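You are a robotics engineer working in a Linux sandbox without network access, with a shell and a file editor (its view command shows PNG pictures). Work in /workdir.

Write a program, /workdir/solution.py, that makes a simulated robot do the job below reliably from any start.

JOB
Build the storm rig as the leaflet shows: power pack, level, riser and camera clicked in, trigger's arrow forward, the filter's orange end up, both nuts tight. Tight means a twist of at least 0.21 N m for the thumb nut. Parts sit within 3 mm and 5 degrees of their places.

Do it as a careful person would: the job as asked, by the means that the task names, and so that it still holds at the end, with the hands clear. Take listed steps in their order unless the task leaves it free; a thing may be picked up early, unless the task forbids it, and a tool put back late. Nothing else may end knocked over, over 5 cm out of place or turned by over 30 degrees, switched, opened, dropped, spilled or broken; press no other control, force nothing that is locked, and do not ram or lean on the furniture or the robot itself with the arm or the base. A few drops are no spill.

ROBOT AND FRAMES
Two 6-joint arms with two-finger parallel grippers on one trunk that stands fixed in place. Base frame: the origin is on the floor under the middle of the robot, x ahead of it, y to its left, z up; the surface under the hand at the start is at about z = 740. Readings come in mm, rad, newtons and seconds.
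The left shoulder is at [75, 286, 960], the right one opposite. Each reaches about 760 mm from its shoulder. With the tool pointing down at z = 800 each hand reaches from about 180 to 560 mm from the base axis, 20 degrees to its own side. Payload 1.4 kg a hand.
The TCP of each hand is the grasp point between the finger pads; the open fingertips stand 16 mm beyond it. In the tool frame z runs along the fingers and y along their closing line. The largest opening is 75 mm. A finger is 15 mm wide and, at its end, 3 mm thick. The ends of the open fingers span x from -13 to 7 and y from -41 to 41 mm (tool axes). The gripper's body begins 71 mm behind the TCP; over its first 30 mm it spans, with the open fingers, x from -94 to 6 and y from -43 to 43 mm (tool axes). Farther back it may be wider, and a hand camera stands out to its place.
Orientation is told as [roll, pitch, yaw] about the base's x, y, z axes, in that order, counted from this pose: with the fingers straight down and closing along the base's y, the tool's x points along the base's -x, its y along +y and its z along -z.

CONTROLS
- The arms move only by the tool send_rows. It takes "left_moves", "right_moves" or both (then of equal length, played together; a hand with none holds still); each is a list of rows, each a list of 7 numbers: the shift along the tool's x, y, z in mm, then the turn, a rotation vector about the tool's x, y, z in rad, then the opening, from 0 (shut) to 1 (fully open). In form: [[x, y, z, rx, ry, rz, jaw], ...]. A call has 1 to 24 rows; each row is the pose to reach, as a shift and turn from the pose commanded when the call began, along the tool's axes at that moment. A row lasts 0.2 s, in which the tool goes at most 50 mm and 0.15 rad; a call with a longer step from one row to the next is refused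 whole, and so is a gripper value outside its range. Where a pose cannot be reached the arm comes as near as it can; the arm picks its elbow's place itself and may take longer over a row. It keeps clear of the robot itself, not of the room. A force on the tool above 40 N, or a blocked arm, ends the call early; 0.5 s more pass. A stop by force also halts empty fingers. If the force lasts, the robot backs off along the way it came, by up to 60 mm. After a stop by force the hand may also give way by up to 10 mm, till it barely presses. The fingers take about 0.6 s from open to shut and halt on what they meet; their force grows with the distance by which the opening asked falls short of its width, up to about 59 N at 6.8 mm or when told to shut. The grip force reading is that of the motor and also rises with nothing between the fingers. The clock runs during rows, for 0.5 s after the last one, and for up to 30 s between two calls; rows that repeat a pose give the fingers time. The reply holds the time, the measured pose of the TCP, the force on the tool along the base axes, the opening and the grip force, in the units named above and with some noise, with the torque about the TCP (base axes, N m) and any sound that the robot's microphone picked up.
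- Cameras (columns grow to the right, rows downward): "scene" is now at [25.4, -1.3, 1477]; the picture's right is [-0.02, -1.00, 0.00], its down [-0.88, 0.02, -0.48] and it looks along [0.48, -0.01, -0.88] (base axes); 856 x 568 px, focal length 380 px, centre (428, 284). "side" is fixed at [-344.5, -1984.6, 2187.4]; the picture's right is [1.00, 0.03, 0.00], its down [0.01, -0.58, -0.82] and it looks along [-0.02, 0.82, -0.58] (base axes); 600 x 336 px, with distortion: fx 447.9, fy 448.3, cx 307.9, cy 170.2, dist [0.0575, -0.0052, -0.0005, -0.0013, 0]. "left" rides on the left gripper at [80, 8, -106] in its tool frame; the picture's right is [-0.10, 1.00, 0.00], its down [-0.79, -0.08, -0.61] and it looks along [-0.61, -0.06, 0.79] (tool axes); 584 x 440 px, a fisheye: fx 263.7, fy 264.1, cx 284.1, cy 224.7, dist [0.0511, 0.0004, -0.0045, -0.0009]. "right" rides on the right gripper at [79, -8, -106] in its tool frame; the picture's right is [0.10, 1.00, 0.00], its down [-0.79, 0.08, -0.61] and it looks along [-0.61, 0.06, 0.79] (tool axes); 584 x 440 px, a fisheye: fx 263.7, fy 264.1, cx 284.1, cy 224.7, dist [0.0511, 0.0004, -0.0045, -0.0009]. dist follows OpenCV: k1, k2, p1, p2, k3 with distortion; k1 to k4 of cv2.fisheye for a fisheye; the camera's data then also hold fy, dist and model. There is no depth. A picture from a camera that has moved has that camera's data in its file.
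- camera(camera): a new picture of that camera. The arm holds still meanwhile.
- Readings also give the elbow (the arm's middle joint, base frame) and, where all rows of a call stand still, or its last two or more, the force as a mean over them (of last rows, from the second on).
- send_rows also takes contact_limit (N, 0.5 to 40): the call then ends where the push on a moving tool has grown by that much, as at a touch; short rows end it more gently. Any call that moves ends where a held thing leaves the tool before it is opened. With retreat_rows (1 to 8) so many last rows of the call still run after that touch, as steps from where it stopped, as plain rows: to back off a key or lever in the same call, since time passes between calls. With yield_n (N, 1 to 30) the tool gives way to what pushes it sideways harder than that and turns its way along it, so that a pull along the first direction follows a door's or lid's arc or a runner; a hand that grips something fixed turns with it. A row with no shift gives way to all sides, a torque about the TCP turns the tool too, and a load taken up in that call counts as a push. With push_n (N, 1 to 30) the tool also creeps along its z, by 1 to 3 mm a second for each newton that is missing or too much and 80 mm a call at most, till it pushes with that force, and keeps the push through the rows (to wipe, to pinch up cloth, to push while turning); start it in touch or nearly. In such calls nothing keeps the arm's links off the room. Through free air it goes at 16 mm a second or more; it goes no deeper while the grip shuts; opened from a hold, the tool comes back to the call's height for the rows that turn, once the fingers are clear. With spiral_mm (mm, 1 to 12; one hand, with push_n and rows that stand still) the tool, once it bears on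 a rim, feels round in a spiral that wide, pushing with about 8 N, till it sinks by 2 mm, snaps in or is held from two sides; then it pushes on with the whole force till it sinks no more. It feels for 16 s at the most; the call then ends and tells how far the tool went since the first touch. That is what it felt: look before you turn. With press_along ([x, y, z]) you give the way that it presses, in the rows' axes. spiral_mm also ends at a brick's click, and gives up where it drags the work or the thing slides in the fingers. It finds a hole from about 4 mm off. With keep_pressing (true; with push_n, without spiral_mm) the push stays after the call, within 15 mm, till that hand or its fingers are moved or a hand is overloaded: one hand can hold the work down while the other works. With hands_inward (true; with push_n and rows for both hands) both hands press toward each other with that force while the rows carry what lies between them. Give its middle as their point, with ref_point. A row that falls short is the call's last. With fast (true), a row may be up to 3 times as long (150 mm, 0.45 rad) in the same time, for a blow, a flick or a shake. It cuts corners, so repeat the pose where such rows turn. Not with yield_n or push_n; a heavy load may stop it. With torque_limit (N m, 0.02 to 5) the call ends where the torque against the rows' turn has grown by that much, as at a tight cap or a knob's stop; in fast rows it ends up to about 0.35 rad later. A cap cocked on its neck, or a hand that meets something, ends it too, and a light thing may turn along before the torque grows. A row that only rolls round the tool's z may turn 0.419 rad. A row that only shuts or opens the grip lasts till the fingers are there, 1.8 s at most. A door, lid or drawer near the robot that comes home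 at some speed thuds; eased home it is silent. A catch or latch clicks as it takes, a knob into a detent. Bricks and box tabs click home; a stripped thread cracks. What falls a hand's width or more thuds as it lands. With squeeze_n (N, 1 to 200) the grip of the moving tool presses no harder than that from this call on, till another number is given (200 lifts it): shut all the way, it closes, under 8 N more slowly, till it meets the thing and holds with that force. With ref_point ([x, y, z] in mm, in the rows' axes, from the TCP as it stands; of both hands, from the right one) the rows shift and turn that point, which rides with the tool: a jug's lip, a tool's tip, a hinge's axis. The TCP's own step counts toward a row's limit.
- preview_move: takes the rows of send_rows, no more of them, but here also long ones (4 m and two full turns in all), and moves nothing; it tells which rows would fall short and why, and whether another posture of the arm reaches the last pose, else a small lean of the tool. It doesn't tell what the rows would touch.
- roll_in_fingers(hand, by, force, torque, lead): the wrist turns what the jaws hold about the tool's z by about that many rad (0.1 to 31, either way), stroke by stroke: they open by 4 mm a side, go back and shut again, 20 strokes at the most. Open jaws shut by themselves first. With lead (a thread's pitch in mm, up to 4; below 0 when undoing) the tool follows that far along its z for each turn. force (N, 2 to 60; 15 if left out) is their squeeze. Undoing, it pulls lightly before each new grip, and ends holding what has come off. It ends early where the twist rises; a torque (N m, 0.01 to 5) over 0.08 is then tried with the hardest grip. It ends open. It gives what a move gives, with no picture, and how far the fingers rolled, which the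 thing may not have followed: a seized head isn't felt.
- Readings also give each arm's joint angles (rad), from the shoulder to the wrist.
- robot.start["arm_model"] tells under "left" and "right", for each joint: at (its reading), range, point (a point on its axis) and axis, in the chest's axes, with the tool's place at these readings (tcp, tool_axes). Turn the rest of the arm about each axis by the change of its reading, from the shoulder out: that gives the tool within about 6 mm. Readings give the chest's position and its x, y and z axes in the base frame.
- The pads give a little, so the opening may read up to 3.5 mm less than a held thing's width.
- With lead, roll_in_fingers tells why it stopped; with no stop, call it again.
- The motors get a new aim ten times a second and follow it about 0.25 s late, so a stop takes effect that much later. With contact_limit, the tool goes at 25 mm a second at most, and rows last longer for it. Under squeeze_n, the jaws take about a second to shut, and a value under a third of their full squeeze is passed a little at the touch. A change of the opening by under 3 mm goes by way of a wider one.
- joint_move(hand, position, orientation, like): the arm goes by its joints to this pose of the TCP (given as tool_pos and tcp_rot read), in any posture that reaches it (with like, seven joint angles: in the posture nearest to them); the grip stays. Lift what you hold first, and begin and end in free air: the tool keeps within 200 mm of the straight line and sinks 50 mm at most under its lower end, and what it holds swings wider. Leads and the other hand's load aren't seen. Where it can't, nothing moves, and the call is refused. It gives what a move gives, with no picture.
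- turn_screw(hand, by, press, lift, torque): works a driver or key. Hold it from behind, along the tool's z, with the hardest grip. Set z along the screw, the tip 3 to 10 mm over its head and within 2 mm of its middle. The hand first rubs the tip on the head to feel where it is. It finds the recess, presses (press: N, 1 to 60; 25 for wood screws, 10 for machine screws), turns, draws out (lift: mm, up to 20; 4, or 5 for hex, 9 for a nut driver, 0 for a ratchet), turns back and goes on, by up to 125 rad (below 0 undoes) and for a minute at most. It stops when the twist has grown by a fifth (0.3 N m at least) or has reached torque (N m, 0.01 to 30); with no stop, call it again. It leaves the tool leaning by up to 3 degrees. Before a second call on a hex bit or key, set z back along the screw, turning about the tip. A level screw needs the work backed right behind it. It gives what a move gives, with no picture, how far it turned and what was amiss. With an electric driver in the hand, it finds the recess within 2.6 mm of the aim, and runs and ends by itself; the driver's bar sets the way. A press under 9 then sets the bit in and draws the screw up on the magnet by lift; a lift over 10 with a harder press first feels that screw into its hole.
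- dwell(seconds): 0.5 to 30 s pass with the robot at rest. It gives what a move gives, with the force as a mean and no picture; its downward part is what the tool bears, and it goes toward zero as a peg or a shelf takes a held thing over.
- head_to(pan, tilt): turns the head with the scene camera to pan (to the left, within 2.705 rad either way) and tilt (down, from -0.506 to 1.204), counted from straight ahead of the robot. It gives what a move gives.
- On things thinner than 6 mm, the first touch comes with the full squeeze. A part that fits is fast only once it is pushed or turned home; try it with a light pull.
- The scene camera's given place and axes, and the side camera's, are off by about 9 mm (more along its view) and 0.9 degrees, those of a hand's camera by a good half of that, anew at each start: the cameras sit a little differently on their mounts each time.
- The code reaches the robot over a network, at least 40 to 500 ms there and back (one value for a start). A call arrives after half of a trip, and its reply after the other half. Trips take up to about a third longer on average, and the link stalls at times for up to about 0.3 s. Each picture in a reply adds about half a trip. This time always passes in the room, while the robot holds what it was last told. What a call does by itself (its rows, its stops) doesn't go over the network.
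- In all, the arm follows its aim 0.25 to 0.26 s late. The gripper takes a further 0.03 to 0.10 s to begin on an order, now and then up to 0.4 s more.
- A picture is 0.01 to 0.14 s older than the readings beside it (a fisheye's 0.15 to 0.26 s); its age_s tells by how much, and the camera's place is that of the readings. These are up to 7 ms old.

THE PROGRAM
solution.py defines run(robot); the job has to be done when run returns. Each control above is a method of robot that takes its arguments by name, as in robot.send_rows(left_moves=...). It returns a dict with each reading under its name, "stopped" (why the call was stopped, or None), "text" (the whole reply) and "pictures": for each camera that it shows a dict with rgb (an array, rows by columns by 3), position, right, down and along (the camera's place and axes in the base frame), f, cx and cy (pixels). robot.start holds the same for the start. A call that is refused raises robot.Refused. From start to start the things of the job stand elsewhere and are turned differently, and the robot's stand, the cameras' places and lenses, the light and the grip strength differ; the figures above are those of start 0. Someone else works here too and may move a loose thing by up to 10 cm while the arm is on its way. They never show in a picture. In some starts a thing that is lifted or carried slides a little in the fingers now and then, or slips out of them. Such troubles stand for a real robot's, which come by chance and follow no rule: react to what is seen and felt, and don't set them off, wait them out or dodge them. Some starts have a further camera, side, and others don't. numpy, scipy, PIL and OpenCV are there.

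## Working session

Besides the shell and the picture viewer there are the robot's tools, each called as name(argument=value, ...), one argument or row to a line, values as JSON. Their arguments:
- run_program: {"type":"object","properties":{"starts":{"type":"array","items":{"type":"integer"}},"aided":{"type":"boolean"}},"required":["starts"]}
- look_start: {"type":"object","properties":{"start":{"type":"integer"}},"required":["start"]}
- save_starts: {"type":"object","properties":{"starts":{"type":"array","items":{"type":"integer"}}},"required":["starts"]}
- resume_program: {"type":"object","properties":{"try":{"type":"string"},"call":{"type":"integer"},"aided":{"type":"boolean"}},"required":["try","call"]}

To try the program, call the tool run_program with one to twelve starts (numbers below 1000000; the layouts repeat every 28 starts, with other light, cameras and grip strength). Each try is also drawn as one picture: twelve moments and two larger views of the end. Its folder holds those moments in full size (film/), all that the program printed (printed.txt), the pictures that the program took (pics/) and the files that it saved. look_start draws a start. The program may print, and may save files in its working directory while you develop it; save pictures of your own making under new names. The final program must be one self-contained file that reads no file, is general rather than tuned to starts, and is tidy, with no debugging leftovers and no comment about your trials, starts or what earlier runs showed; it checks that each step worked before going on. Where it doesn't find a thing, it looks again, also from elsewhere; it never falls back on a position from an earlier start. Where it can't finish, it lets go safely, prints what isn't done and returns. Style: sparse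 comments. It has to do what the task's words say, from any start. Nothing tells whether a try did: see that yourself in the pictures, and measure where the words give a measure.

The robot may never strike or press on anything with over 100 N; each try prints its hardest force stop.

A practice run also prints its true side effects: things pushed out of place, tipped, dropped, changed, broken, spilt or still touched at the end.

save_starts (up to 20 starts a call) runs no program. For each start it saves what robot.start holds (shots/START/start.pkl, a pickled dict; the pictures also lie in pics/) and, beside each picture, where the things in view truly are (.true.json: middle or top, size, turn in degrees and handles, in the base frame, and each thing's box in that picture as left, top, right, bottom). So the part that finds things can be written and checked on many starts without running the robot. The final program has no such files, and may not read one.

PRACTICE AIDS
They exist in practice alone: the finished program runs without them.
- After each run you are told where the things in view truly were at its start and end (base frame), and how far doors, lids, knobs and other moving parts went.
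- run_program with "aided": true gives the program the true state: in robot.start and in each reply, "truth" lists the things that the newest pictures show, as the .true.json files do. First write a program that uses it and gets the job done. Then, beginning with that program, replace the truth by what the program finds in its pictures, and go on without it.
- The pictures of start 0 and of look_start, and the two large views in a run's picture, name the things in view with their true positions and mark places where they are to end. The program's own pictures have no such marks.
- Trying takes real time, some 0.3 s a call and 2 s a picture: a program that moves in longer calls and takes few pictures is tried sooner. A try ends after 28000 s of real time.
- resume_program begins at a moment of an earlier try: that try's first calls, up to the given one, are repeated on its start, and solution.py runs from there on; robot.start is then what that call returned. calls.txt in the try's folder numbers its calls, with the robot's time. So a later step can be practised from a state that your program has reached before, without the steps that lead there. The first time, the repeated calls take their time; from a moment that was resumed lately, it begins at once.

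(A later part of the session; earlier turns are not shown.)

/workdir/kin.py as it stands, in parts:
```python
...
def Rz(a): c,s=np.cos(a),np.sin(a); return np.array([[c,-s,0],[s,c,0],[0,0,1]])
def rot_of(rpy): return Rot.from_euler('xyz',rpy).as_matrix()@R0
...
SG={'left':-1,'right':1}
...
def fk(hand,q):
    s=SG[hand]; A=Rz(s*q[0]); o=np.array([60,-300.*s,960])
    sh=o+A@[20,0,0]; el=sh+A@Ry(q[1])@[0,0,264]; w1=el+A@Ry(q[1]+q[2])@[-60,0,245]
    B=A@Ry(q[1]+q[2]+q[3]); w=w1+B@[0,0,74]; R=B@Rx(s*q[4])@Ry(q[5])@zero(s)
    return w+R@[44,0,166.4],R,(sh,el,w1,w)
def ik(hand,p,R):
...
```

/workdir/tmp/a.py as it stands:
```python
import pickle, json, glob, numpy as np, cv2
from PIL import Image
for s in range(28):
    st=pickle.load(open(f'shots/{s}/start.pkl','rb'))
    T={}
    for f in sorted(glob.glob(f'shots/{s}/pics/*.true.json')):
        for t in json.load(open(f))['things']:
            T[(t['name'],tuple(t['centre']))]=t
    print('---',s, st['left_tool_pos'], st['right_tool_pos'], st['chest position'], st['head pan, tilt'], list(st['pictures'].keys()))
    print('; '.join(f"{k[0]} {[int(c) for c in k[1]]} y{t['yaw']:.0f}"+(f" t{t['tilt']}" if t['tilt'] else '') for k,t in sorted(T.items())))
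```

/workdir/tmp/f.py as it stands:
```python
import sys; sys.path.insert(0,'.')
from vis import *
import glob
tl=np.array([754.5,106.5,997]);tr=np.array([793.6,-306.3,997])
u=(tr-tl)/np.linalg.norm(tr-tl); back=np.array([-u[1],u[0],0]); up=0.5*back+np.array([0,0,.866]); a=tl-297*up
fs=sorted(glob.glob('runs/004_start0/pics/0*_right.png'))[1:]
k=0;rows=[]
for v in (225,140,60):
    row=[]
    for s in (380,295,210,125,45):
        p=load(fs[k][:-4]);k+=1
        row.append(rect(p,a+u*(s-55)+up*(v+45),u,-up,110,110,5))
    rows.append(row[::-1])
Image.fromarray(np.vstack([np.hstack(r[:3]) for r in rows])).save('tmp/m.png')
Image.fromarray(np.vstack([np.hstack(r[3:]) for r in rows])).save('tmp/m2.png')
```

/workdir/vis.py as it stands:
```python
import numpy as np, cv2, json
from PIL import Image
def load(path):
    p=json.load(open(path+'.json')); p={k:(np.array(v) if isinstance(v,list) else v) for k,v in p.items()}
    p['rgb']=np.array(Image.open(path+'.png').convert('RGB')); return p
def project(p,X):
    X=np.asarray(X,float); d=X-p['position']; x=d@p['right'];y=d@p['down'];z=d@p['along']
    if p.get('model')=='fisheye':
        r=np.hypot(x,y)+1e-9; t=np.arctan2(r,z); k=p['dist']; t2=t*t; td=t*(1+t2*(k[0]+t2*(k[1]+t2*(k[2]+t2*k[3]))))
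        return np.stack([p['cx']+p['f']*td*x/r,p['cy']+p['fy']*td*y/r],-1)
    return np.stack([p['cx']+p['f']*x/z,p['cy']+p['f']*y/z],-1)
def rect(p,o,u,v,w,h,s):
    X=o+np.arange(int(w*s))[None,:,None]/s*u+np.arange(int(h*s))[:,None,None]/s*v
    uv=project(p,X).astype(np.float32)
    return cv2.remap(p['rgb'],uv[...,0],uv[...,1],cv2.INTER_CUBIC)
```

View /workdir/tmp/m.png

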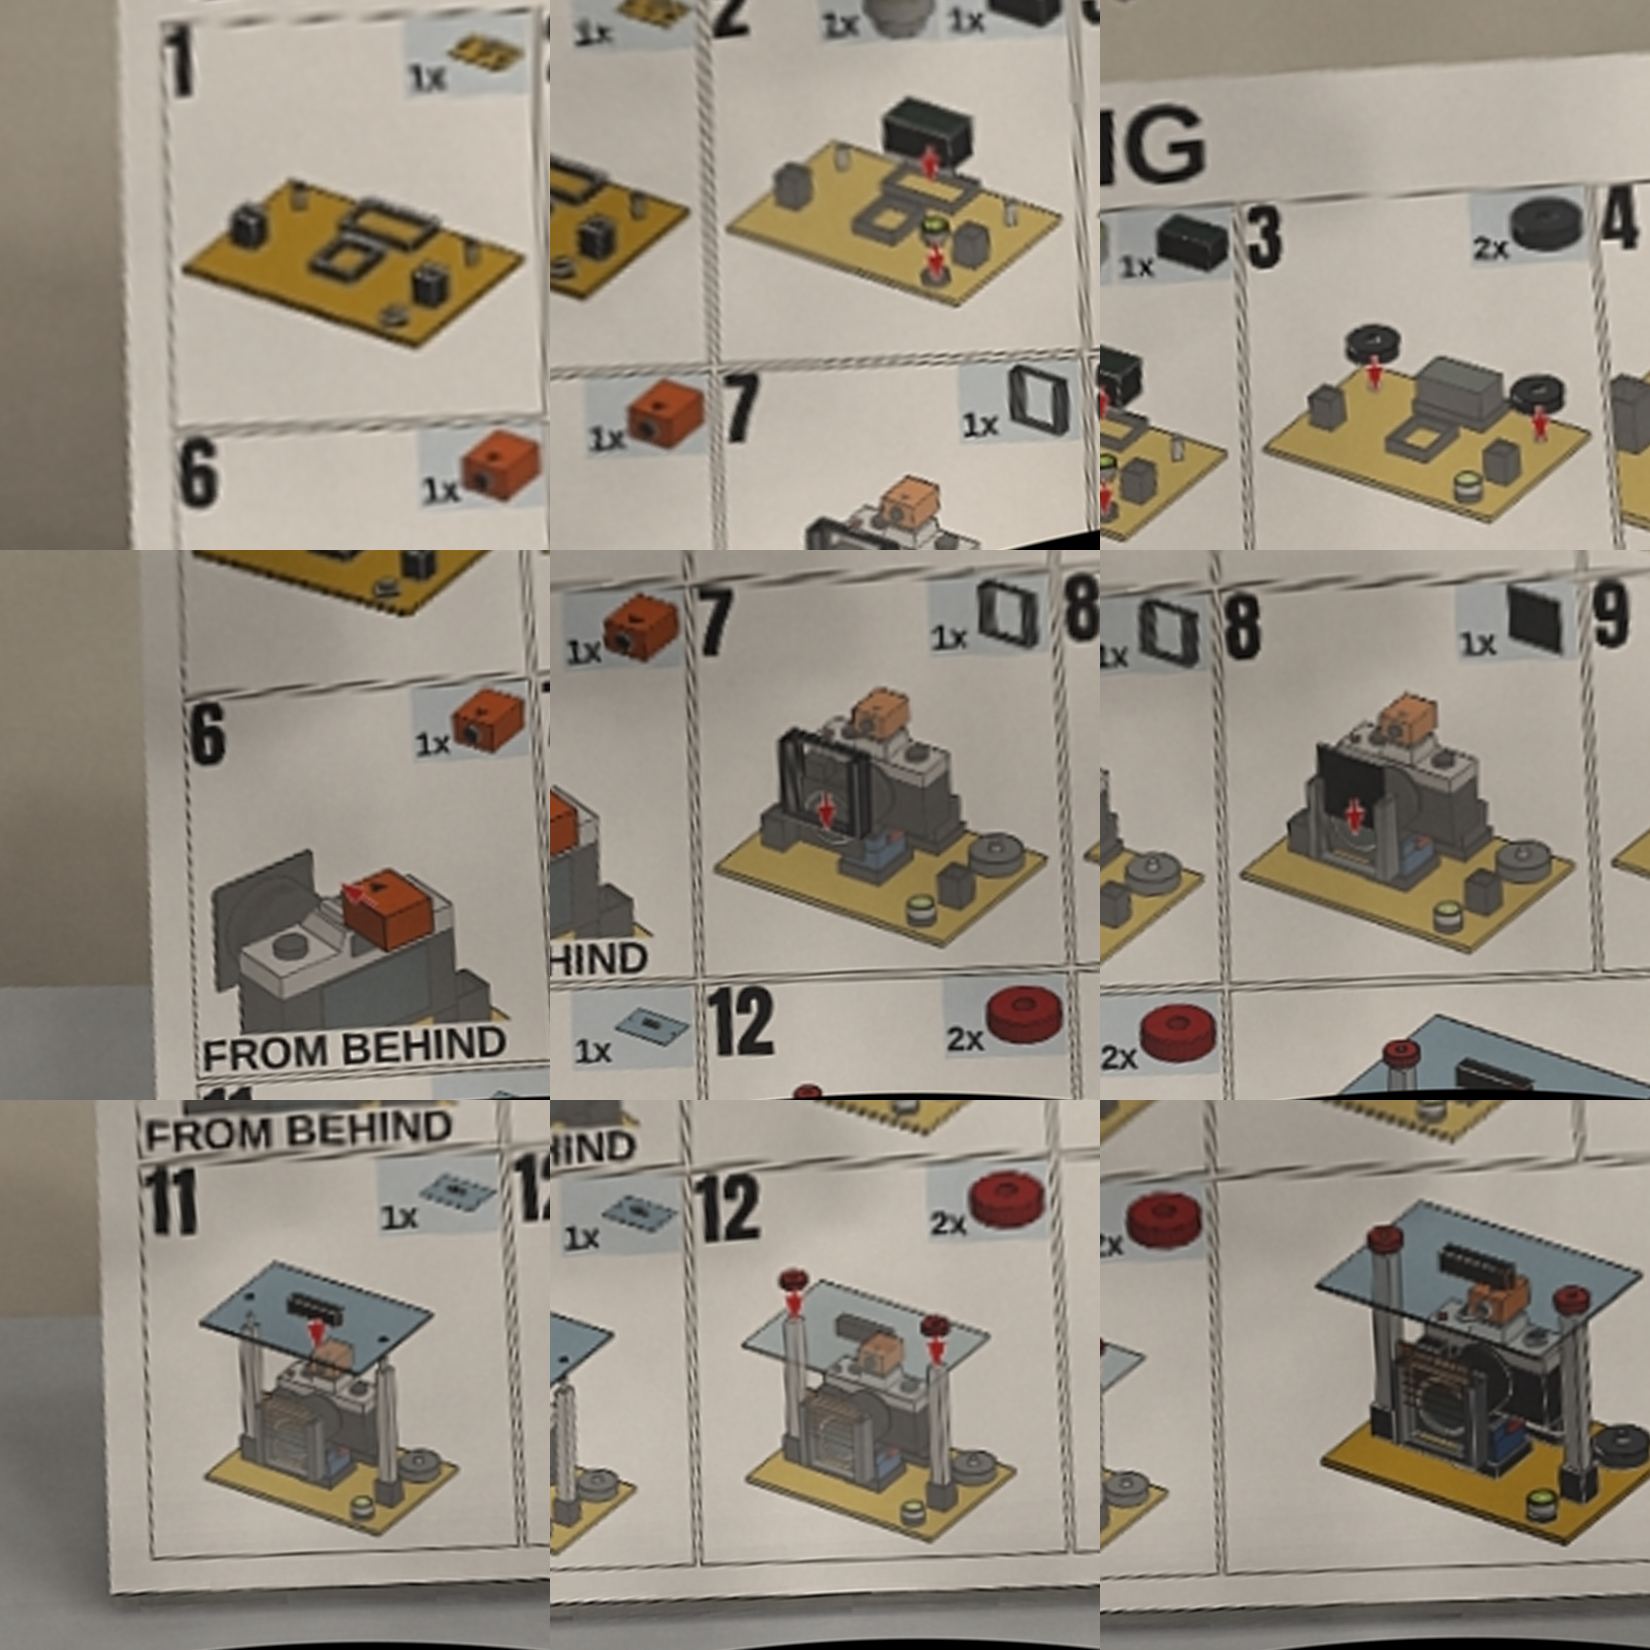

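View /workdir/tmp/m2.png

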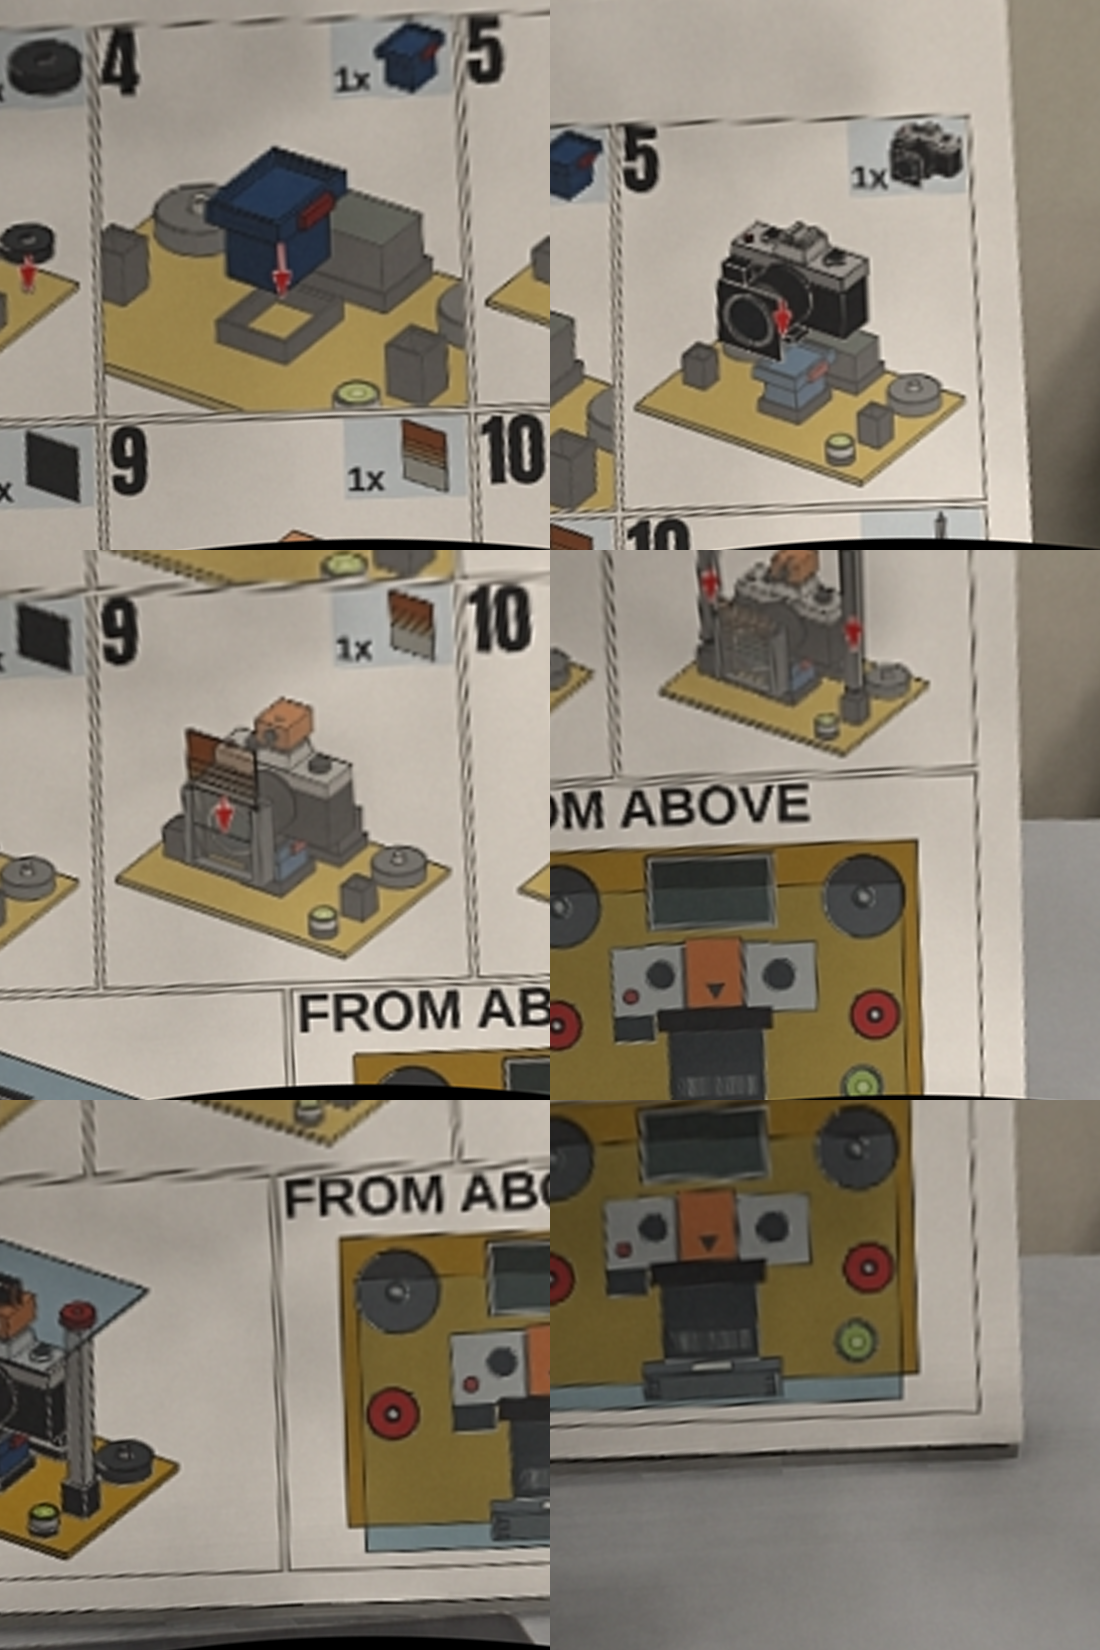

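```bash
cd /workdir
cat kin.py > solution.py && cat >> solution.py <<'E'
import pickle,time
def run(robot):
    log=[]
    def rec(tag,r,p,R):
        log.append((tag,p.copy(),R.copy(),{k:v for k,v in r.items() if k not in('pictures','truth','text')},time.time()))
    robot.joint_move(hand='left',position=[200,400,980],orientation=[0,0,0.5])
    rng=np.random.default_rng(0)
    for p0,rpy in (([400,-200,900],[0,0,0]),([560,-100,900],[0,-.5,.3])):
        p=np.array(p0,float);R=rot_of(rpy)
        r=robot.joint_move(hand='right',position=p.tolist(),orientation=rpy); rec('jm',r,p,R)
        for k in range(3):
            r=robot.dwell(seconds=1); rec('dw',r,p,R)
        for ax in range(3):
            for d in [1]*4+[-1]*8+[4,-4,15,-15,4]:
                v=np.zeros(3);v[ax]=d
                r=robot.send_rows(right_moves=[[*(R.T@v).tolist(),0,0,0,1]]); p=p+v; rec(f'{ax} {d}',r,p,R)
            r=robot.dwell(seconds=2); rec('dw',r,p,R)
    pickle.dump(log,open('log.pkl','wb'))
E
```

```text
(no output)
```

run_program(
  starts=[0],
  aided=true,
)

```text
start 0: the program ran to its end; ended at 121 s after 117 calls; force stops 0; side effects: none; picture: runs/005_start0/film.png
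truly, at the start (base frame, mm): ground plate middle [381.0, -42.0, 760.0], turned -95.0 degrees; lightning trigger middle [240.0, -184.0, 755.0], turned 68.0 degrees; filter holder middle [346.0, -419.0, 781.0], turned -78.0 degrees; square dark filter middle [414.0, -430.0, 782.0], turned -90.0 degrees; tall graduated filter middle [455.0, -430.0, 795.0], turned -90.0 degrees; round weight middle [693.0, 200.0, 748.0], turned -71.0 degrees; round weight middle [562.0, -13.0, 748.0], turned 179.0 degrees; roof post middle [505.0, 370.0, 847.0], turned -90.0 degrees; roof post middle [505.0, 300.0, 847.0], turned -90.0 degrees; rain roof middle [352.0, 261.0, 752.0], turned -88.0 degrees; camera riser middle [569.0, -380.0, 766.0], turned 99.0 degrees; power pack middle [575.0, -196.0, 760.0], turned -81.0 degrees; bubble level middle [235.0, -101.0, 750.0], turned -37.0 degrees; silver camera middle [446.0, -267.0, 788.0], turned 100.0 degrees; thumb nut middle [501.0, 212.0, 747.0], turned 5.0 degrees; thumb nut middle [238.0, 5.0, 747.0], turned -110.0 degrees
truly, at the end (base frame, mm): ground plate middle [381.0, -42.0, 760.0], turned -95.0 degrees; lightning trigger middle [240.0, -184.0, 755.0], turned 68.0 degrees; filter holder middle [346.0, -419.0, 781.0], turned -78.0 degrees; square dark filter middle [414.0, -430.0, 782.0], turned -90.0 degrees; tall graduated filter middle [455.0, -430.0, 795.0], turned -90.0 degrees; round weight middle [693.0, 200.0, 748.0], turned -71.0 degrees; round weight middle [562.0, -13.0, 748.0], turned 179.0 degrees; roof post middle [505.0, 370.0, 847.0], turned -90.0 degrees; roof post middle [505.0, 300.0, 847.0], turned -90.0 degrees; rain roof middle [352.0, 261.0, 752.0], turned -88.0 degrees; camera riser middle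 [569.0, -380.0, 766.0], turned 99.0 degrees; power pack middle [575.0, -196.0, 760.0], turned -81.0 degrees; bubble level middle [235.0, -101.0, 750.0], turned -37.0 degrees; silver camera middle [446.0, -267.0, 788.0], turned 100.0 degrees; thumb nut middle [501.0, 212.0, 747.0], turned 5.0 degrees; thumb nut middle [238.0, 5.0, 747.0], turned -110.0 degrees
```

```bash
cd /workdir && cat > tmp/g.py <<'E'
import sys; sys.path.insert(0,'.')
from kin import *
import pickle,glob
np.set_printoptions(precision=1,suppress=True,linewidth=200,floatmode='fixed')
log=pickle.load(open(sorted(glob.glob('runs/*/log.pkl'))[-1],'rb'))
print('real',log[-1][4]-log[0][4],len(log),log[-1][3]['clock'])
for tag,p,R,r,t in log[:76]:
    q=np.delete(r['right_joint angles'],2); qc=ik('right',p,R)[0]
    print(tag.ljust(6),np.array(r['right_tool_pos'])-p,(1000*(q-qc)).round().astype(int),np.array(r['right_wrist_force']))
E
python3 tmp/g.py
```

```text
real 86.37678003311157 116 120.5
jm     [-1.6  0.8  0.9] [ 2  0 -2  9  0  7] [-4.0 -1.3 -0.2]
dw     [-1.5  0.8  0.8] [ 2  0 -2  9  0  7] [-2.5 -1.3 -0.7]
dw     [-1.5  0.8  0.8] [ 2  2 -4  9  0  7] [-1.6 -0.1 -0.1]
dw     [-1.4  0.8  0.8] [ 2  2 -4  9  0  7] [-2.1 -0.6 -0.3]
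0 1    [-0.4  0.8  0.7] [ 3  2 -6  7  0  6] [-3.5 -1.2 -0.9]
0 1    [-0.5  0.8  1.4] [ 2  0 -3  7  0  7] [-2.6  0.0  0.2]
0 1    [-0.1  1.5  0.1] [ 4  3 -6  5  0  7] [-2.6 -0.8 -0.8]
0 1    [-0.1  1.4  0.6] [ 3  1 -5  4  0  8] [-3.4 -0.6 -0.4]
0 -1   [0.0 1.4 0.2] [ 2  5 -6  5  0  7] [1.0 0.3 0.5]
0 -1   [ 0.0  1.2 -0.3] [ 4  7 -8  7  0  7] [2.6 0.4 0.0]
0 -1   [ 0.9  1.2 -0.3] [  3  11 -14   9   0   6] [ 1.7 -0.7 -0.6]
0 -1   [-0.4  0.9 -0.9] [ 2  9 -9  9  0  5] [2.6 0.5 0.0]
0 -1   [-0.6  1.4 -1.1] [ 3  6 -3  3 -2  5] [ 3.7  1.2 -0.2]
0 -1   [-0.7  0.2 -1.1] [ 1  5 -2  4  0  4] [2.9 0.3 0.5]
0 -1   [ 0.3  0.2 -1.1] [ 0  9 -8  6  0  3] [2.2 0.0 0.3]
0 -1   [-0.6  0.5 -1.3] [ 1  6 -2  2  0  3] [3.4 0.1 0.0]
0 4    [ 0.7  1.1 -0.2] [ 2  2 -2 -1  0  5] [-3.4 -0.8 -0.3]
0 -4   [ 0.6  0.6 -0.7] [ 1  8 -8  4  0  3] [2.2 1.1 0.0]
0 15   [0.8 1.5 0.9] [ 2  0 -3  0  0  9] [-4.0 -0.5  0.1]
0 -15  [ 0.1  0.7 -0.6] [ 1  8 -8  6  0  1] [ 3.9  0.7 -0.3]
0 4    [0.0 1.0 0.5] [ 2 -2  0  1  0  2] [-3.3 -1.0 -0.7]
dw     [0.2 1.0 0.5] [ 2 -2  0  1  0  2] [-2.0  0.1 -1.0]
1 1    [0.5 0.5 0.8] [ 1 -1 -3  0  0  1] [-2.0 -1.2 -0.1]
1 1    [0.8 0.2 1.1] [ 0 -2 -2  0  0 -2] [1.0 0.3 0.3]
1 1    [ 0.7 -0.1  0.3] [ 0  1 -3  0  0 -2] [-2.3 -0.5 -0.7]
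1 1    [ 1.1 -0.3  0.6] [ 0  0 -3 -1  0 -2] [-1.5 -0.4 -0.4]
1 -1   [1.0 0.3 0.7] [ 0  1 -5  0  0  0] [ 0.9  0.9 -0.2]
1 -1   [0.8 0.8 0.6] [ 2  2 -4  0  0  2] [ 0.9 -0.1  0.8]
1 -1   [-0.3  1.1 -0.1] [ 3  1 -3  1  0  3] [1.9 0.7 0.5]
1 -1   [-0.4  0.9 -0.4] [ 2  2 -2  2  0  5] [2.5 0.6 0.8]
1 -1   [-0.4  1.9 -0.4] [ 5  3 -4  2  0  8] [2.2 0.7 0.2]
1 -1   [-0.1  1.3 -0.7] [ 3  4 -3  3  0  8] [0.3 0.5 0.0]
1 -1   [ 0.0  1.3 -0.5] [ 3  5 -4  3  0 10] [1.4 0.6 0.9]
1 -1   [-0.5  0.9 -0.5] [ 3  4 -3  4  0 10] [ 2.3  0.5 -0.9]
1 4    [-0.1 -0.6  0.1] [-2  0  0  2  0  0] [-2.0 -1.0 -0.7]
1 -4   [-0.7  1.0 -0.6] [ 3  4 -3  4  0  8] [ 0.0 -0.4  0.1]
1 15   [0.5 0.2 0.8] [ 0  0 -1 -1  0 -2] [-2.5 -1.0 -1.0]
1 -15  [-0.3  0.0 -0.7] [-1  4 -3  4  0  6] [2.9 1.1 0.3]
1 4    [-0.3 -0.1 -0.1] [ 0  2 -2  2  0 -2] [-2.0 -0.7 -0.6]
dw     [-0.1  0.0  0.0] [ 0  2 -2  2  0 -2] [-1.4 -0.6 -0.5]
2 1    [ 0.8  0.0 -0.3] [ 0  3 -3  0  0 -2] [-2.4 -0.4 -0.8]
2 1    [ 0.6  0.2 -0.9] [ 0  4  0 -4  0 -2] [ 3.0 -0.8 -0.2]
2 1    [-0.1  0.5 -1.2] [ 2  3  1 -2  0 -2] [ 1.0  0.0 -1.3]
2 1    [ 0.0  0.5 -1.7] [ 2  3  2 -4  0 -2] [-0.2 -1.1 -0.5]
2 -1   [ 0.2  0.0 -0.8] [ 0  3  1  0  0 -2] [1.8 0.4 0.4]
2 -1   [-0.1  0.4  0.0] [ 0  2 -2  1  0 -2] [2.3 0.4 0.6]
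2 -1   [-1.6  0.1 -0.7] [ 2  1  2  2  0 -2] [ 3.1  0.7 -0.3]
2 -1   [-1.6 -0.1 -0.3] [ 0  0  3  4  0 -2] [1.6 0.4 0.8]
2 -1   [-1.4 -0.1 -0.8] [ 0 -1  4  2  0 -2] [1.4 0.3 1.3]
2 -1   [-1.3  0.0 -0.4] [ 0 -1  2  2  0 -2] [ 1.6  0.9 -0.5]
2 -1   [-1.0  0.1  0.2] [ 0 -2  1  2  0 -2] [ 0.8 -0.4 -0.1]
2 -1   [-0.6 -0.3  1.3] [ 0 -1 -2  6  0 -2] [ 0.3 -0.1  1.1]
2 4    [-0.8  0.1 -1.6] [ 0  0  7 -5  0 -2] [-1.4 -0.2 -0.9]
2 -4   [-0.1  0.4  1.5] [ 0 -1 -5  4  0 -2] [ 0.5 -0.5  1.5]
2 15   [-0.2 -0.7 -1.3] [-2  3  2 -2  0 -2] [ 0.1  0.7 -2.3]
2 -15  [ 0.0 -0.9  1.8] [-2 -3 -4  6  0 -2] [-2.2 -0.1 -0.3]
2 4    [ 0.3 -0.9 -0.1] [-2  0  0  1  0 -2] [-1.7 -0.1 -1.2]
dw     [ 0.4 -0.9  0.0] [-2  0  0  1  0 -2] [-0.3  0.2 -1.3]
jm     [-1.5  0.1  0.6] [-1 -5  7  1 -6  7] [-4.6 -1.3  0.1]
dw     [-1.4  0.2  0.5] [ 0 -5  5  1 -4  7] [-2.2 -1.3  0.2]
dw     [-1.4  0.2  0.5] [ 0 -5  5  1 -4  7] [-2.7 -1.4  0.0]
dw     [-1.3  0.3  0.5] [ 0 -5  5  1 -4  7] [-2.5 -0.6 -0.2]
0 1    [-0.1  0.5  0.8] [ 0 -3  2 -1 -5  6] [-3.7 -0.9 -0.5]
0 1    [0.1 1.4 1.1] [ 0 -2  3 -5 -3  9] [-2.8 -1.8 -0.1]
0 1    [0.5 1.9 1.4] [ 1 -4  3 -7 -2  7] [-5.0 -2.1 -0.5]
0 1    [0.2 1.4 1.6] [ 2 -7  7 -9 -2  8] [-5.4 -2.6 -1.8]
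0 -1   [-0.5  0.8 -1.1] [ 1 -2  6 -7 -2  7] [2.1 1.4 0.5]
0 -1   [-1.2  0.5 -2.9] [ 0  1  8 -5 -3  7] [ 0.0 -0.1 -0.9]
0 -1   [-0.8  1.1 -1.5] [ 1  3  3 -1 -3  6] [4.8 1.5 0.3]
0 -1   [-2.0  0.2 -1.8] [ 0 -1  7 -1 -4  5] [3.8 2.5 0.9]
0 -1   [-1.1  0.2 -1.9] [-1  4 -1  2 -4  5] [3.1 1.7 0.4]
0 -1   [-1.4  0.8 -2.2] [ 0  4  1  3 -4  4] [3.0 1.4 0.6]
0 -1   [-0.9  0.8 -2.5] [ 0  6 -3  4 -5  3] [ 3.6  2.6 -0.3]
0 -1   [-0.6  0.0 -2.0] [-1  6 -4  4 -5  3] [5.0 1.4 0.5]
0 4    [-0.2  0.9  0.6] [ 0 -3  5 -6 -4  5] [-5.3 -2.4  0.3]
0 -4   [-1.3 -0.3 -2.1] [-1  0  5  1 -5  3] [ 3.5  1.6 -0.4]
```

```bash
cd /workdir && cat > mv0.py <<'E'
import pickle,time
class H:
    def __init__(s,robot): s.robot=robot; s.r=robot.start; s.jaw={'left':1,'right':1}; s.log=[]; s.cmd={}
    def pose(s,h): return np.array(s.r[h+'_tool_pos']),rot_of(s.r[h+'_tcp_rot'])
    def q(s,h): return np.delete(s.r[h+'_joint angles'],2)
    def rows(s,h,poses,**kw):
        for i in range(0,len(poses),24):
            p,R=s.cmd.get(h) or s.pose(h); part=poses[i:i+24]
            rows=[[*(R.T@(a-p)).tolist(),*Rot.from_matrix(R.T@B).as_rotvec().tolist(),s.jaw[h]] for a,B in part]
            s.r=s.robot.send_rows(**{h+'_moves':rows},**kw)
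            s.cmd[h]=part[-1]
            if s.r['stopped'] or np.linalg.norm(s.pose(h)[0]-part[-1][0])>8: print('off',h,s.r['stopped'],s.pose(h)[0]-part[-1][0]); s.cmd[h]=None; return
    def line(s,h,way,step=40,**kw):
        p,R=s.cmd.get(h) or s.pose(h); out=[]
        for a,B in way:
            rv=Rot.from_matrix(R.T@B).as_rotvec(); n=int(max(np.linalg.norm(a-p)/step,np.linalg.norm(rv)/.13))+1
            out+=[(p+(a-p)*k/n,R@Rot.from_rotvec(rv*k/n).as_matrix()) for k in range(1,n+1)]; p,R=a,B
        s.rows(h,out,**kw)
    def shot(s,c,tag=''):
        s.r=s.robot.camera(camera=c); s.log.append((tag,c,s.r)); return s.r['pictures'][c]
    def save(s): pickle.dump(s.log,open('log.pkl','wb'))
def boxes(truth):
    return [(np.array(t['centre']),Rz(np.radians(t['yaw'])),np.array(t['size'])/2) for t in truth if t['name']!='leaflet']
SPH=np.array([[-3,38,8,10],[-3,-38,8,10],[-10,40,-25,18],[-10,-40,-25,18],[-20,40,-60,28],[-20,-40,-60,28],[-65,25,-85,32],[-65,-25,-85,32],[-44,0,-125,36],[80,0,-106,24],[40,0,-106,18]],float)
def clear(h,p,R,B):
    q,m=ik(h,p,R)
    if m<.08: return -1
    J=fk(h,q)[2]; C=[p+SPH[:,:3]@R.T]; r=[SPH[:,3]]
    for a,b in ((J[1],J[2]),(J[2],J[3])): C.append(np.linspace(a,b,6)); r.append(np.full(6,42.))
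    C=np.vstack(C); r=np.hstack(r); d=(C[:,2]-740-r).min()
    for c,A,hs in B: d=min(d,(np.linalg.norm(np.maximum(np.abs((C-c)@A)-hs,0),axis=1)-r).min())
    return d
E
cat kin.py mv0.py > solution.py && cat >> solution.py <<'E'
def run(robot):
    s=H(robot); T=robot.start['truth']; B=boxes(T)
    robot.joint_move(hand='left',position=[170,480,980],orientation=[0,0,0.9])
    s.r=robot.joint_move(hand='right',position=[300,-300,970],orientation=[0,0,0])
    for h,names in (('right',['ground plate','lightning trigger','filter holder','square dark filter','camera riser','power pack','bubble level','silver camera','thumb nut']),):
      o=np.array([60,-300*SG[h]])
      for name in names:
        t=min((t for t in T if t['name']==name),key=lambda t:t['centre'][1]); c=np.array(t['centre']); az=np.arctan2(*(c[:2]-o)[::-1])
        views=[(0,-1.2),(0,1.2),(.6,0),(.5,-1.0),(.5,1.0),(-.55,0)]
        if name in('thumb nut','bubble level','square dark filter'): views=[(.6,0),(-.4,0)]
        for tilt,yaw in views:
            R=rot_of([0,-tilt,az+yaw]); ok=False
            for d in range(40 if name!='ground plate' else 110,170,8):
                p=c-R@[15+d*.15,0,d]
                if clear(h,p,R,B)>16 and p[0]<640: ok=True;break
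            if not ok: continue
            p0,Rc=s.cmd.get(h) or s.pose(h)
            z=max(p0[2],p[2],905)
            way=[(np.array([*p0[:2],z]),Rc),(np.array([*p[:2],z]),R),(p,R)]
            if min(ik(h,*w)[1] for w in way)<.03: continue
            s.line(h,way); s.shot(h,name)
    s.save()
E
```

```text
(no output)
```

run_program(
  starts=[0,12,14],
  aided=true,
)

```text
start 0: the program crashed; ended at 29 s after 15 calls; force stops 0; side effects: none; picture: runs/006_start0/film.png
truly, at the start (base frame, mm): ground plate middle [381.0, -42.0, 760.0], turned -95.0 degrees; lightning trigger middle [240.0, -184.0, 755.0], turned 68.0 degrees; filter holder middle [346.0, -419.0, 781.0], turned -78.0 degrees; square dark filter middle [414.0, -430.0, 782.0], turned -90.0 degrees; tall graduated filter middle [455.0, -430.0, 795.0], turned -90.0 degrees; round weight middle [693.0, 200.0, 748.0], turned -71.0 degrees; round weight middle [562.0, -13.0, 748.0], turned 179.0 degrees; roof post middle [505.0, 370.0, 847.0], turned -90.0 degrees; roof post middle [505.0, 300.0, 847.0], turned -90.0 degrees; rain roof middle [352.0, 261.0, 752.0], turned -88.0 degrees; camera riser middle [569.0, -380.0, 766.0], turned 99.0 degrees; power pack middle [575.0, -196.0, 760.0], turned -81.0 degrees; bubble level middle [235.0, -101.0, 750.0], turned -37.0 degrees; silver camera middle [446.0, -267.0, 788.0], turned 100.0 degrees; thumb nut middle [501.0, 212.0, 747.0], turned 5.0 degrees; thumb nut middle [238.0, 5.0, 747.0], turned -110.0 degrees
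truly, at the end (base frame, mm): ground plate middle [381.0, -42.0, 760.0], turned -95.0 degrees; lightning trigger middle [240.0, -184.0, 755.0], turned 68.0 degrees; filter holder middle [346.0, -419.0, 781.0], turned -78.0 degrees; square dark filter middle [414.0, -430.0, 782.0], turned -90.0 degrees; tall graduated filter middle [455.0, -430.0, 795.0], turned -90.0 degrees; round weight middle [693.0, 200.0, 748.0], turned -71.0 degrees; round weight middle [562.0, -13.0, 748.0], turned 179.0 degrees; roof post middle [505.0, 370.0, 847.0], turned -90.0 degrees; roof post middle [505.0, 300.0, 847.0], turned -90.0 degrees; rain roof middle [352.0, 261.0, 752.0], turned -88.0 degrees; camera riser middle [569.0, -380.0, 766.0], turned 99.0 degrees; power pack middle [575.0, -196.0, 760.0], turned -81.0 degrees; bubble level middle [235.0, -101.0, 750.0], turned -37.0 degrees; silver camera middle [446.0, -267.0, 788.0], turned 100.0 degrees; thumb nut middle [501.0, 212.0, 747.0], turned 5.0 degrees; thumb nut middle [238.0, 5.0, 747.0], turned -110.0 degrees
off right None [ -1.58393312   3.84590977 114.12908346]
Traceback (most recent call last):
  File "solution.py", line 76, in run
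    p0,Rc=s.cmd.get(h) or s.pose(h)
                          ~~~~~~^^^
  File "solution.py", line 31, in pose
    def pose(s,h): return np.array(s.r[h+'_tool_pos']),rot_of(s.r[h+'_tcp_rot'])
                                   ~~~^^^^^^^^^^^^^^^
KeyError: 'right_tool_pos'

start 12: the program crashed; ended at 83 s after 40 calls; force stops 0; side effects: none; picture: runs/006_start12/film.png
truly, at the start (base frame, mm): ground plate middle [417.0, -122.0, 760.0], turned -85.0 degrees; lightning trigger middle [625.0, -403.0, 755.0], turned 44.0 degrees; filter holder middle [264.0, -500.0, 781.0], turned 108.0 degrees; square dark filter middle [414.0, -530.0, 782.0], turned -90.0 degrees; tall graduated filter middle [455.0, -530.0, 795.0], turned -90.0 degrees; round weight middle [579.0, 44.0, 748.0], turned -25.0 degrees; round weight middle [628.0, 241.0, 748.0], turned -12.0 degrees; roof post middle [505.0, 270.0, 847.0], turned -90.0 degrees; roof post middle [505.0, 200.0, 847.0], turned -90.0 degrees; rain roof middle [338.0, 182.0, 752.0], turned -111.0 degrees; camera riser middle [308.0, -364.0, 766.0], turned 115.0 degrees; power pack middle [605.0, -158.0, 760.0], turned 100.0 degrees; bubble level middle [228.0, -302.0, 750.0], turned 53.0 degrees; silver camera middle [460.0, -356.0, 788.0], turned 129.0 degrees; thumb nut middle [243.0, -57.0, 747.0], turned -138.0 degrees; thumb nut middle [255.0, -181.0, 747.0], turned -135.0 degrees
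truly, at the end (base frame, mm): ground plate middle [417.0, -122.0, 760.0], turned -85.0 degrees; lightning trigger middle [625.0, -403.0, 755.0], turned 44.0 degrees; filter holder middle [264.0, -500.0, 781.0], turned 108.0 degrees; square dark filter middle [414.0, -530.0, 782.0], turned -90.0 degrees; tall graduated filter middle [455.0, -530.0, 795.0], turned -90.0 degrees; round weight middle [579.0, 44.0, 748.0], turned -25.0 degrees; round weight middle [628.0, 241.0, 748.0], turned -12.0 degrees; roof post middle [505.0, 270.0, 847.0], turned -90.0 degrees; roof post middle [505.0, 200.0, 847.0], turned -90.0 degrees; rain roof middle [338.0, 182.0, 752.0], turned -111.0 degrees; camera riser middle [308.0, -364.0, 766.0], turned 115.0 degrees; power pack middle [605.0, -158.0, 760.0], turned 100.0 degrees; bubble level middle [228.0, -302.0, 750.0], turned 53.0 degrees; silver camera middle [460.0, -356.0, 788.0], turned 129.0 degrees; thumb nut middle [243.0, -57.0, 747.0], turned -138.0 degrees; thumb nut middle [255.0, -181.0, 747.0], turned -135.0 degrees
off right None [86.13868894 31.64358704 61.26729225]
Traceback (most recent call last):
  File "solution.py", line 76, in run
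    p0,Rc=s.cmd.get(h) or s.pose(h)
                          ~~~~~~^^^
  File "solution.py", line 31, in pose
    def pose(s,h): return np.array(s.r[h+'_tool_pos']),rot_of(s.r[h+'_tcp_rot'])
                                   ~~~^^^^^^^^^^^^^^^
KeyError: 'right_tool_pos'

start 14: the program crashed; ended at 35 s after 16 calls; force stops 0; side effects: none; picture: runs/006_start14/film.png
truly, at the start (base frame, mm): ground plate middle [456.0, -131.0, 760.0], turned -93.0 degrees; lightning trigger middle [302.0, -371.0, 755.0], turned 46.0 degrees; filter holder middle [423.0, -609.0, 781.0], turned -17.0 degrees; square dark filter middle [464.0, -530.0, 782.0], turned -90.0 degrees; tall graduated filter middle [505.0, -530.0, 795.0], turned -90.0 degrees; round weight middle [672.0, 289.0, 748.0], turned 141.0 degrees; round weight middle [727.0, 177.0, 748.0], turned -172.0 degrees; roof post middle [555.0, 270.0, 847.0], turned -90.0 degrees; roof post middle [555.0, 200.0, 847.0], turned -90.0 degrees; rain roof middle [388.0, 281.0, 752.0], turned 10.0 degrees; camera riser middle [363.0, -502.0, 766.0], turned -120.0 degrees; power pack middle [618.0, -87.0, 760.0], turned 63.0 degrees; bubble level middle [288.0, -250.0, 750.0], turned -106.0 degrees; silver camera middle [452.0, -387.0, 788.0], turned 177.0 degrees; thumb nut middle [404.0, 134.0, 747.0], turned -25.0 degrees; thumb nut middle [287.0, -193.0, 747.0], turned -179.0 degrees
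truly, at the end (base frame, mm): ground plate middle [456.0, -131.0, 760.0], turned -93.0 degrees; lightning trigger middle [302.0, -371.0, 755.0], turned 46.0 degrees; filter holder middle [423.0, -609.0, 781.0], turned -17.0 degrees; square dark filter middle [464.0, -530.0, 782.0], turned -90.0 degrees; tall graduated filter middle [505.0, -530.0, 795.0], turned -90.0 degrees; round weight middle [672.0, 289.0, 748.0], turned 141.0 degrees; round weight middle [727.0, 177.0, 748.0], turned -172.0 degrees; roof post middle [555.0, 270.0, 847.0], turned -90.0 degrees; roof post middle [555.0, 200.0, 847.0], turned -90.0 degrees; rain roof middle [388.0, 281.0, 752.0], turned 10.0 degrees; camera riser middle [363.0, -502.0, 766.0], turned -120.0 degrees; power pack middle [618.0, -87.0, 760.0], turned 63.0 degrees; bubble level middle [288.0, -250.0, 750.0], turned -106.0 degrees; silver camera middle [452.0, -387.0, 788.0], turned 177.0 degrees; thumb nut middle [404.0, 134.0, 747.0], turned -25.0 degrees; thumb nut middle [287.0, -193.0, 747.0], turned -179.0 degrees
off right None [-1.65883446  2.62098036 22.22908346]
Traceback (most recent call last):
  File "solution.py", line 76, in run
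    p0,Rc=s.cmd.get(h) or s.pose(h)
                          ~~~~~~^^^
  File "solution.py", line 31, in pose
    def pose(s,h): return np.array(s.r[h+'_tool_pos']),rot_of(s.r[h+'_tcp_rot'])
                                   ~~~^^^^^^^^^^^^^^^
KeyError: 'right_tool_pos'
```

```bash
cd /workdir && ls -la --time-style=full-iso runs/*/log.pkl runs/*/solution.py
```

```text
-rw-r--r-- 1 agent agent   1372 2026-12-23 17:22:49.612851368 +0000 runs/003_start6/solution.py
-rw-r--r-- 1 agent agent   3205 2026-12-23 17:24:39.520178650 +0000 runs/004_start0/solution.py
-rw-r--r-- 1 agent agent 144530 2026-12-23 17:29:32.964165472 +0000 runs/005_start0/log.pkl
-rw-r--r-- 1 agent agent   2463 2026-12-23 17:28:03.428323358 +0000 runs/005_start0/solution.py
-rw-r--r-- 1 agent agent   4861 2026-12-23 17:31:33.900749987 +0000 runs/006_start0/solution.py
-rw-r--r-- 1 agent agent   4861 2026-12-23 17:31:31.280167583 +0000 runs/006_start12/solution.py
-rw-r--r-- 1 agent agent   4861 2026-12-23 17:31:27.537475759 +0000 runs/006_start14/solution.py
```

```bash
cd /workdir && cat runs/006_start0/calls.txt | tail -4; python3 - <<'E'
s=open('mv0.py').read()
s=s.replace("print('off',h,s.r['stopped'],s.pose(h)[0]-part[-1][0]); s.cmd[h]=None; return","print('off',h,s.r['stopped'],s.pose(h)[0]-part[-1][0],len(part),{k:v for k,v in s.r.items() if 'short' in k or 'joint ang' in k}); s.cmd[h]=None; return")
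s=s.replace("s.r=s.robot.camera(camera=c); s.log.append((tag,c,s.r)); return s.r['pictures'][c]","r=s.robot.camera(camera=c); s.log.append((tag,c,{**s.r,**r})); return r['pictures'][c]")
open('mv0.py','w').write(s)
t=open('solution.py').read(); t=t[t.index('def run('):]
open('solution.py','w').write(open('kin.py').read()+s+t)
E
```

```text
12 25.4 s send_rows
13 25.6 s camera
14 29.1 s send_rows
15 29.3 s camera
```

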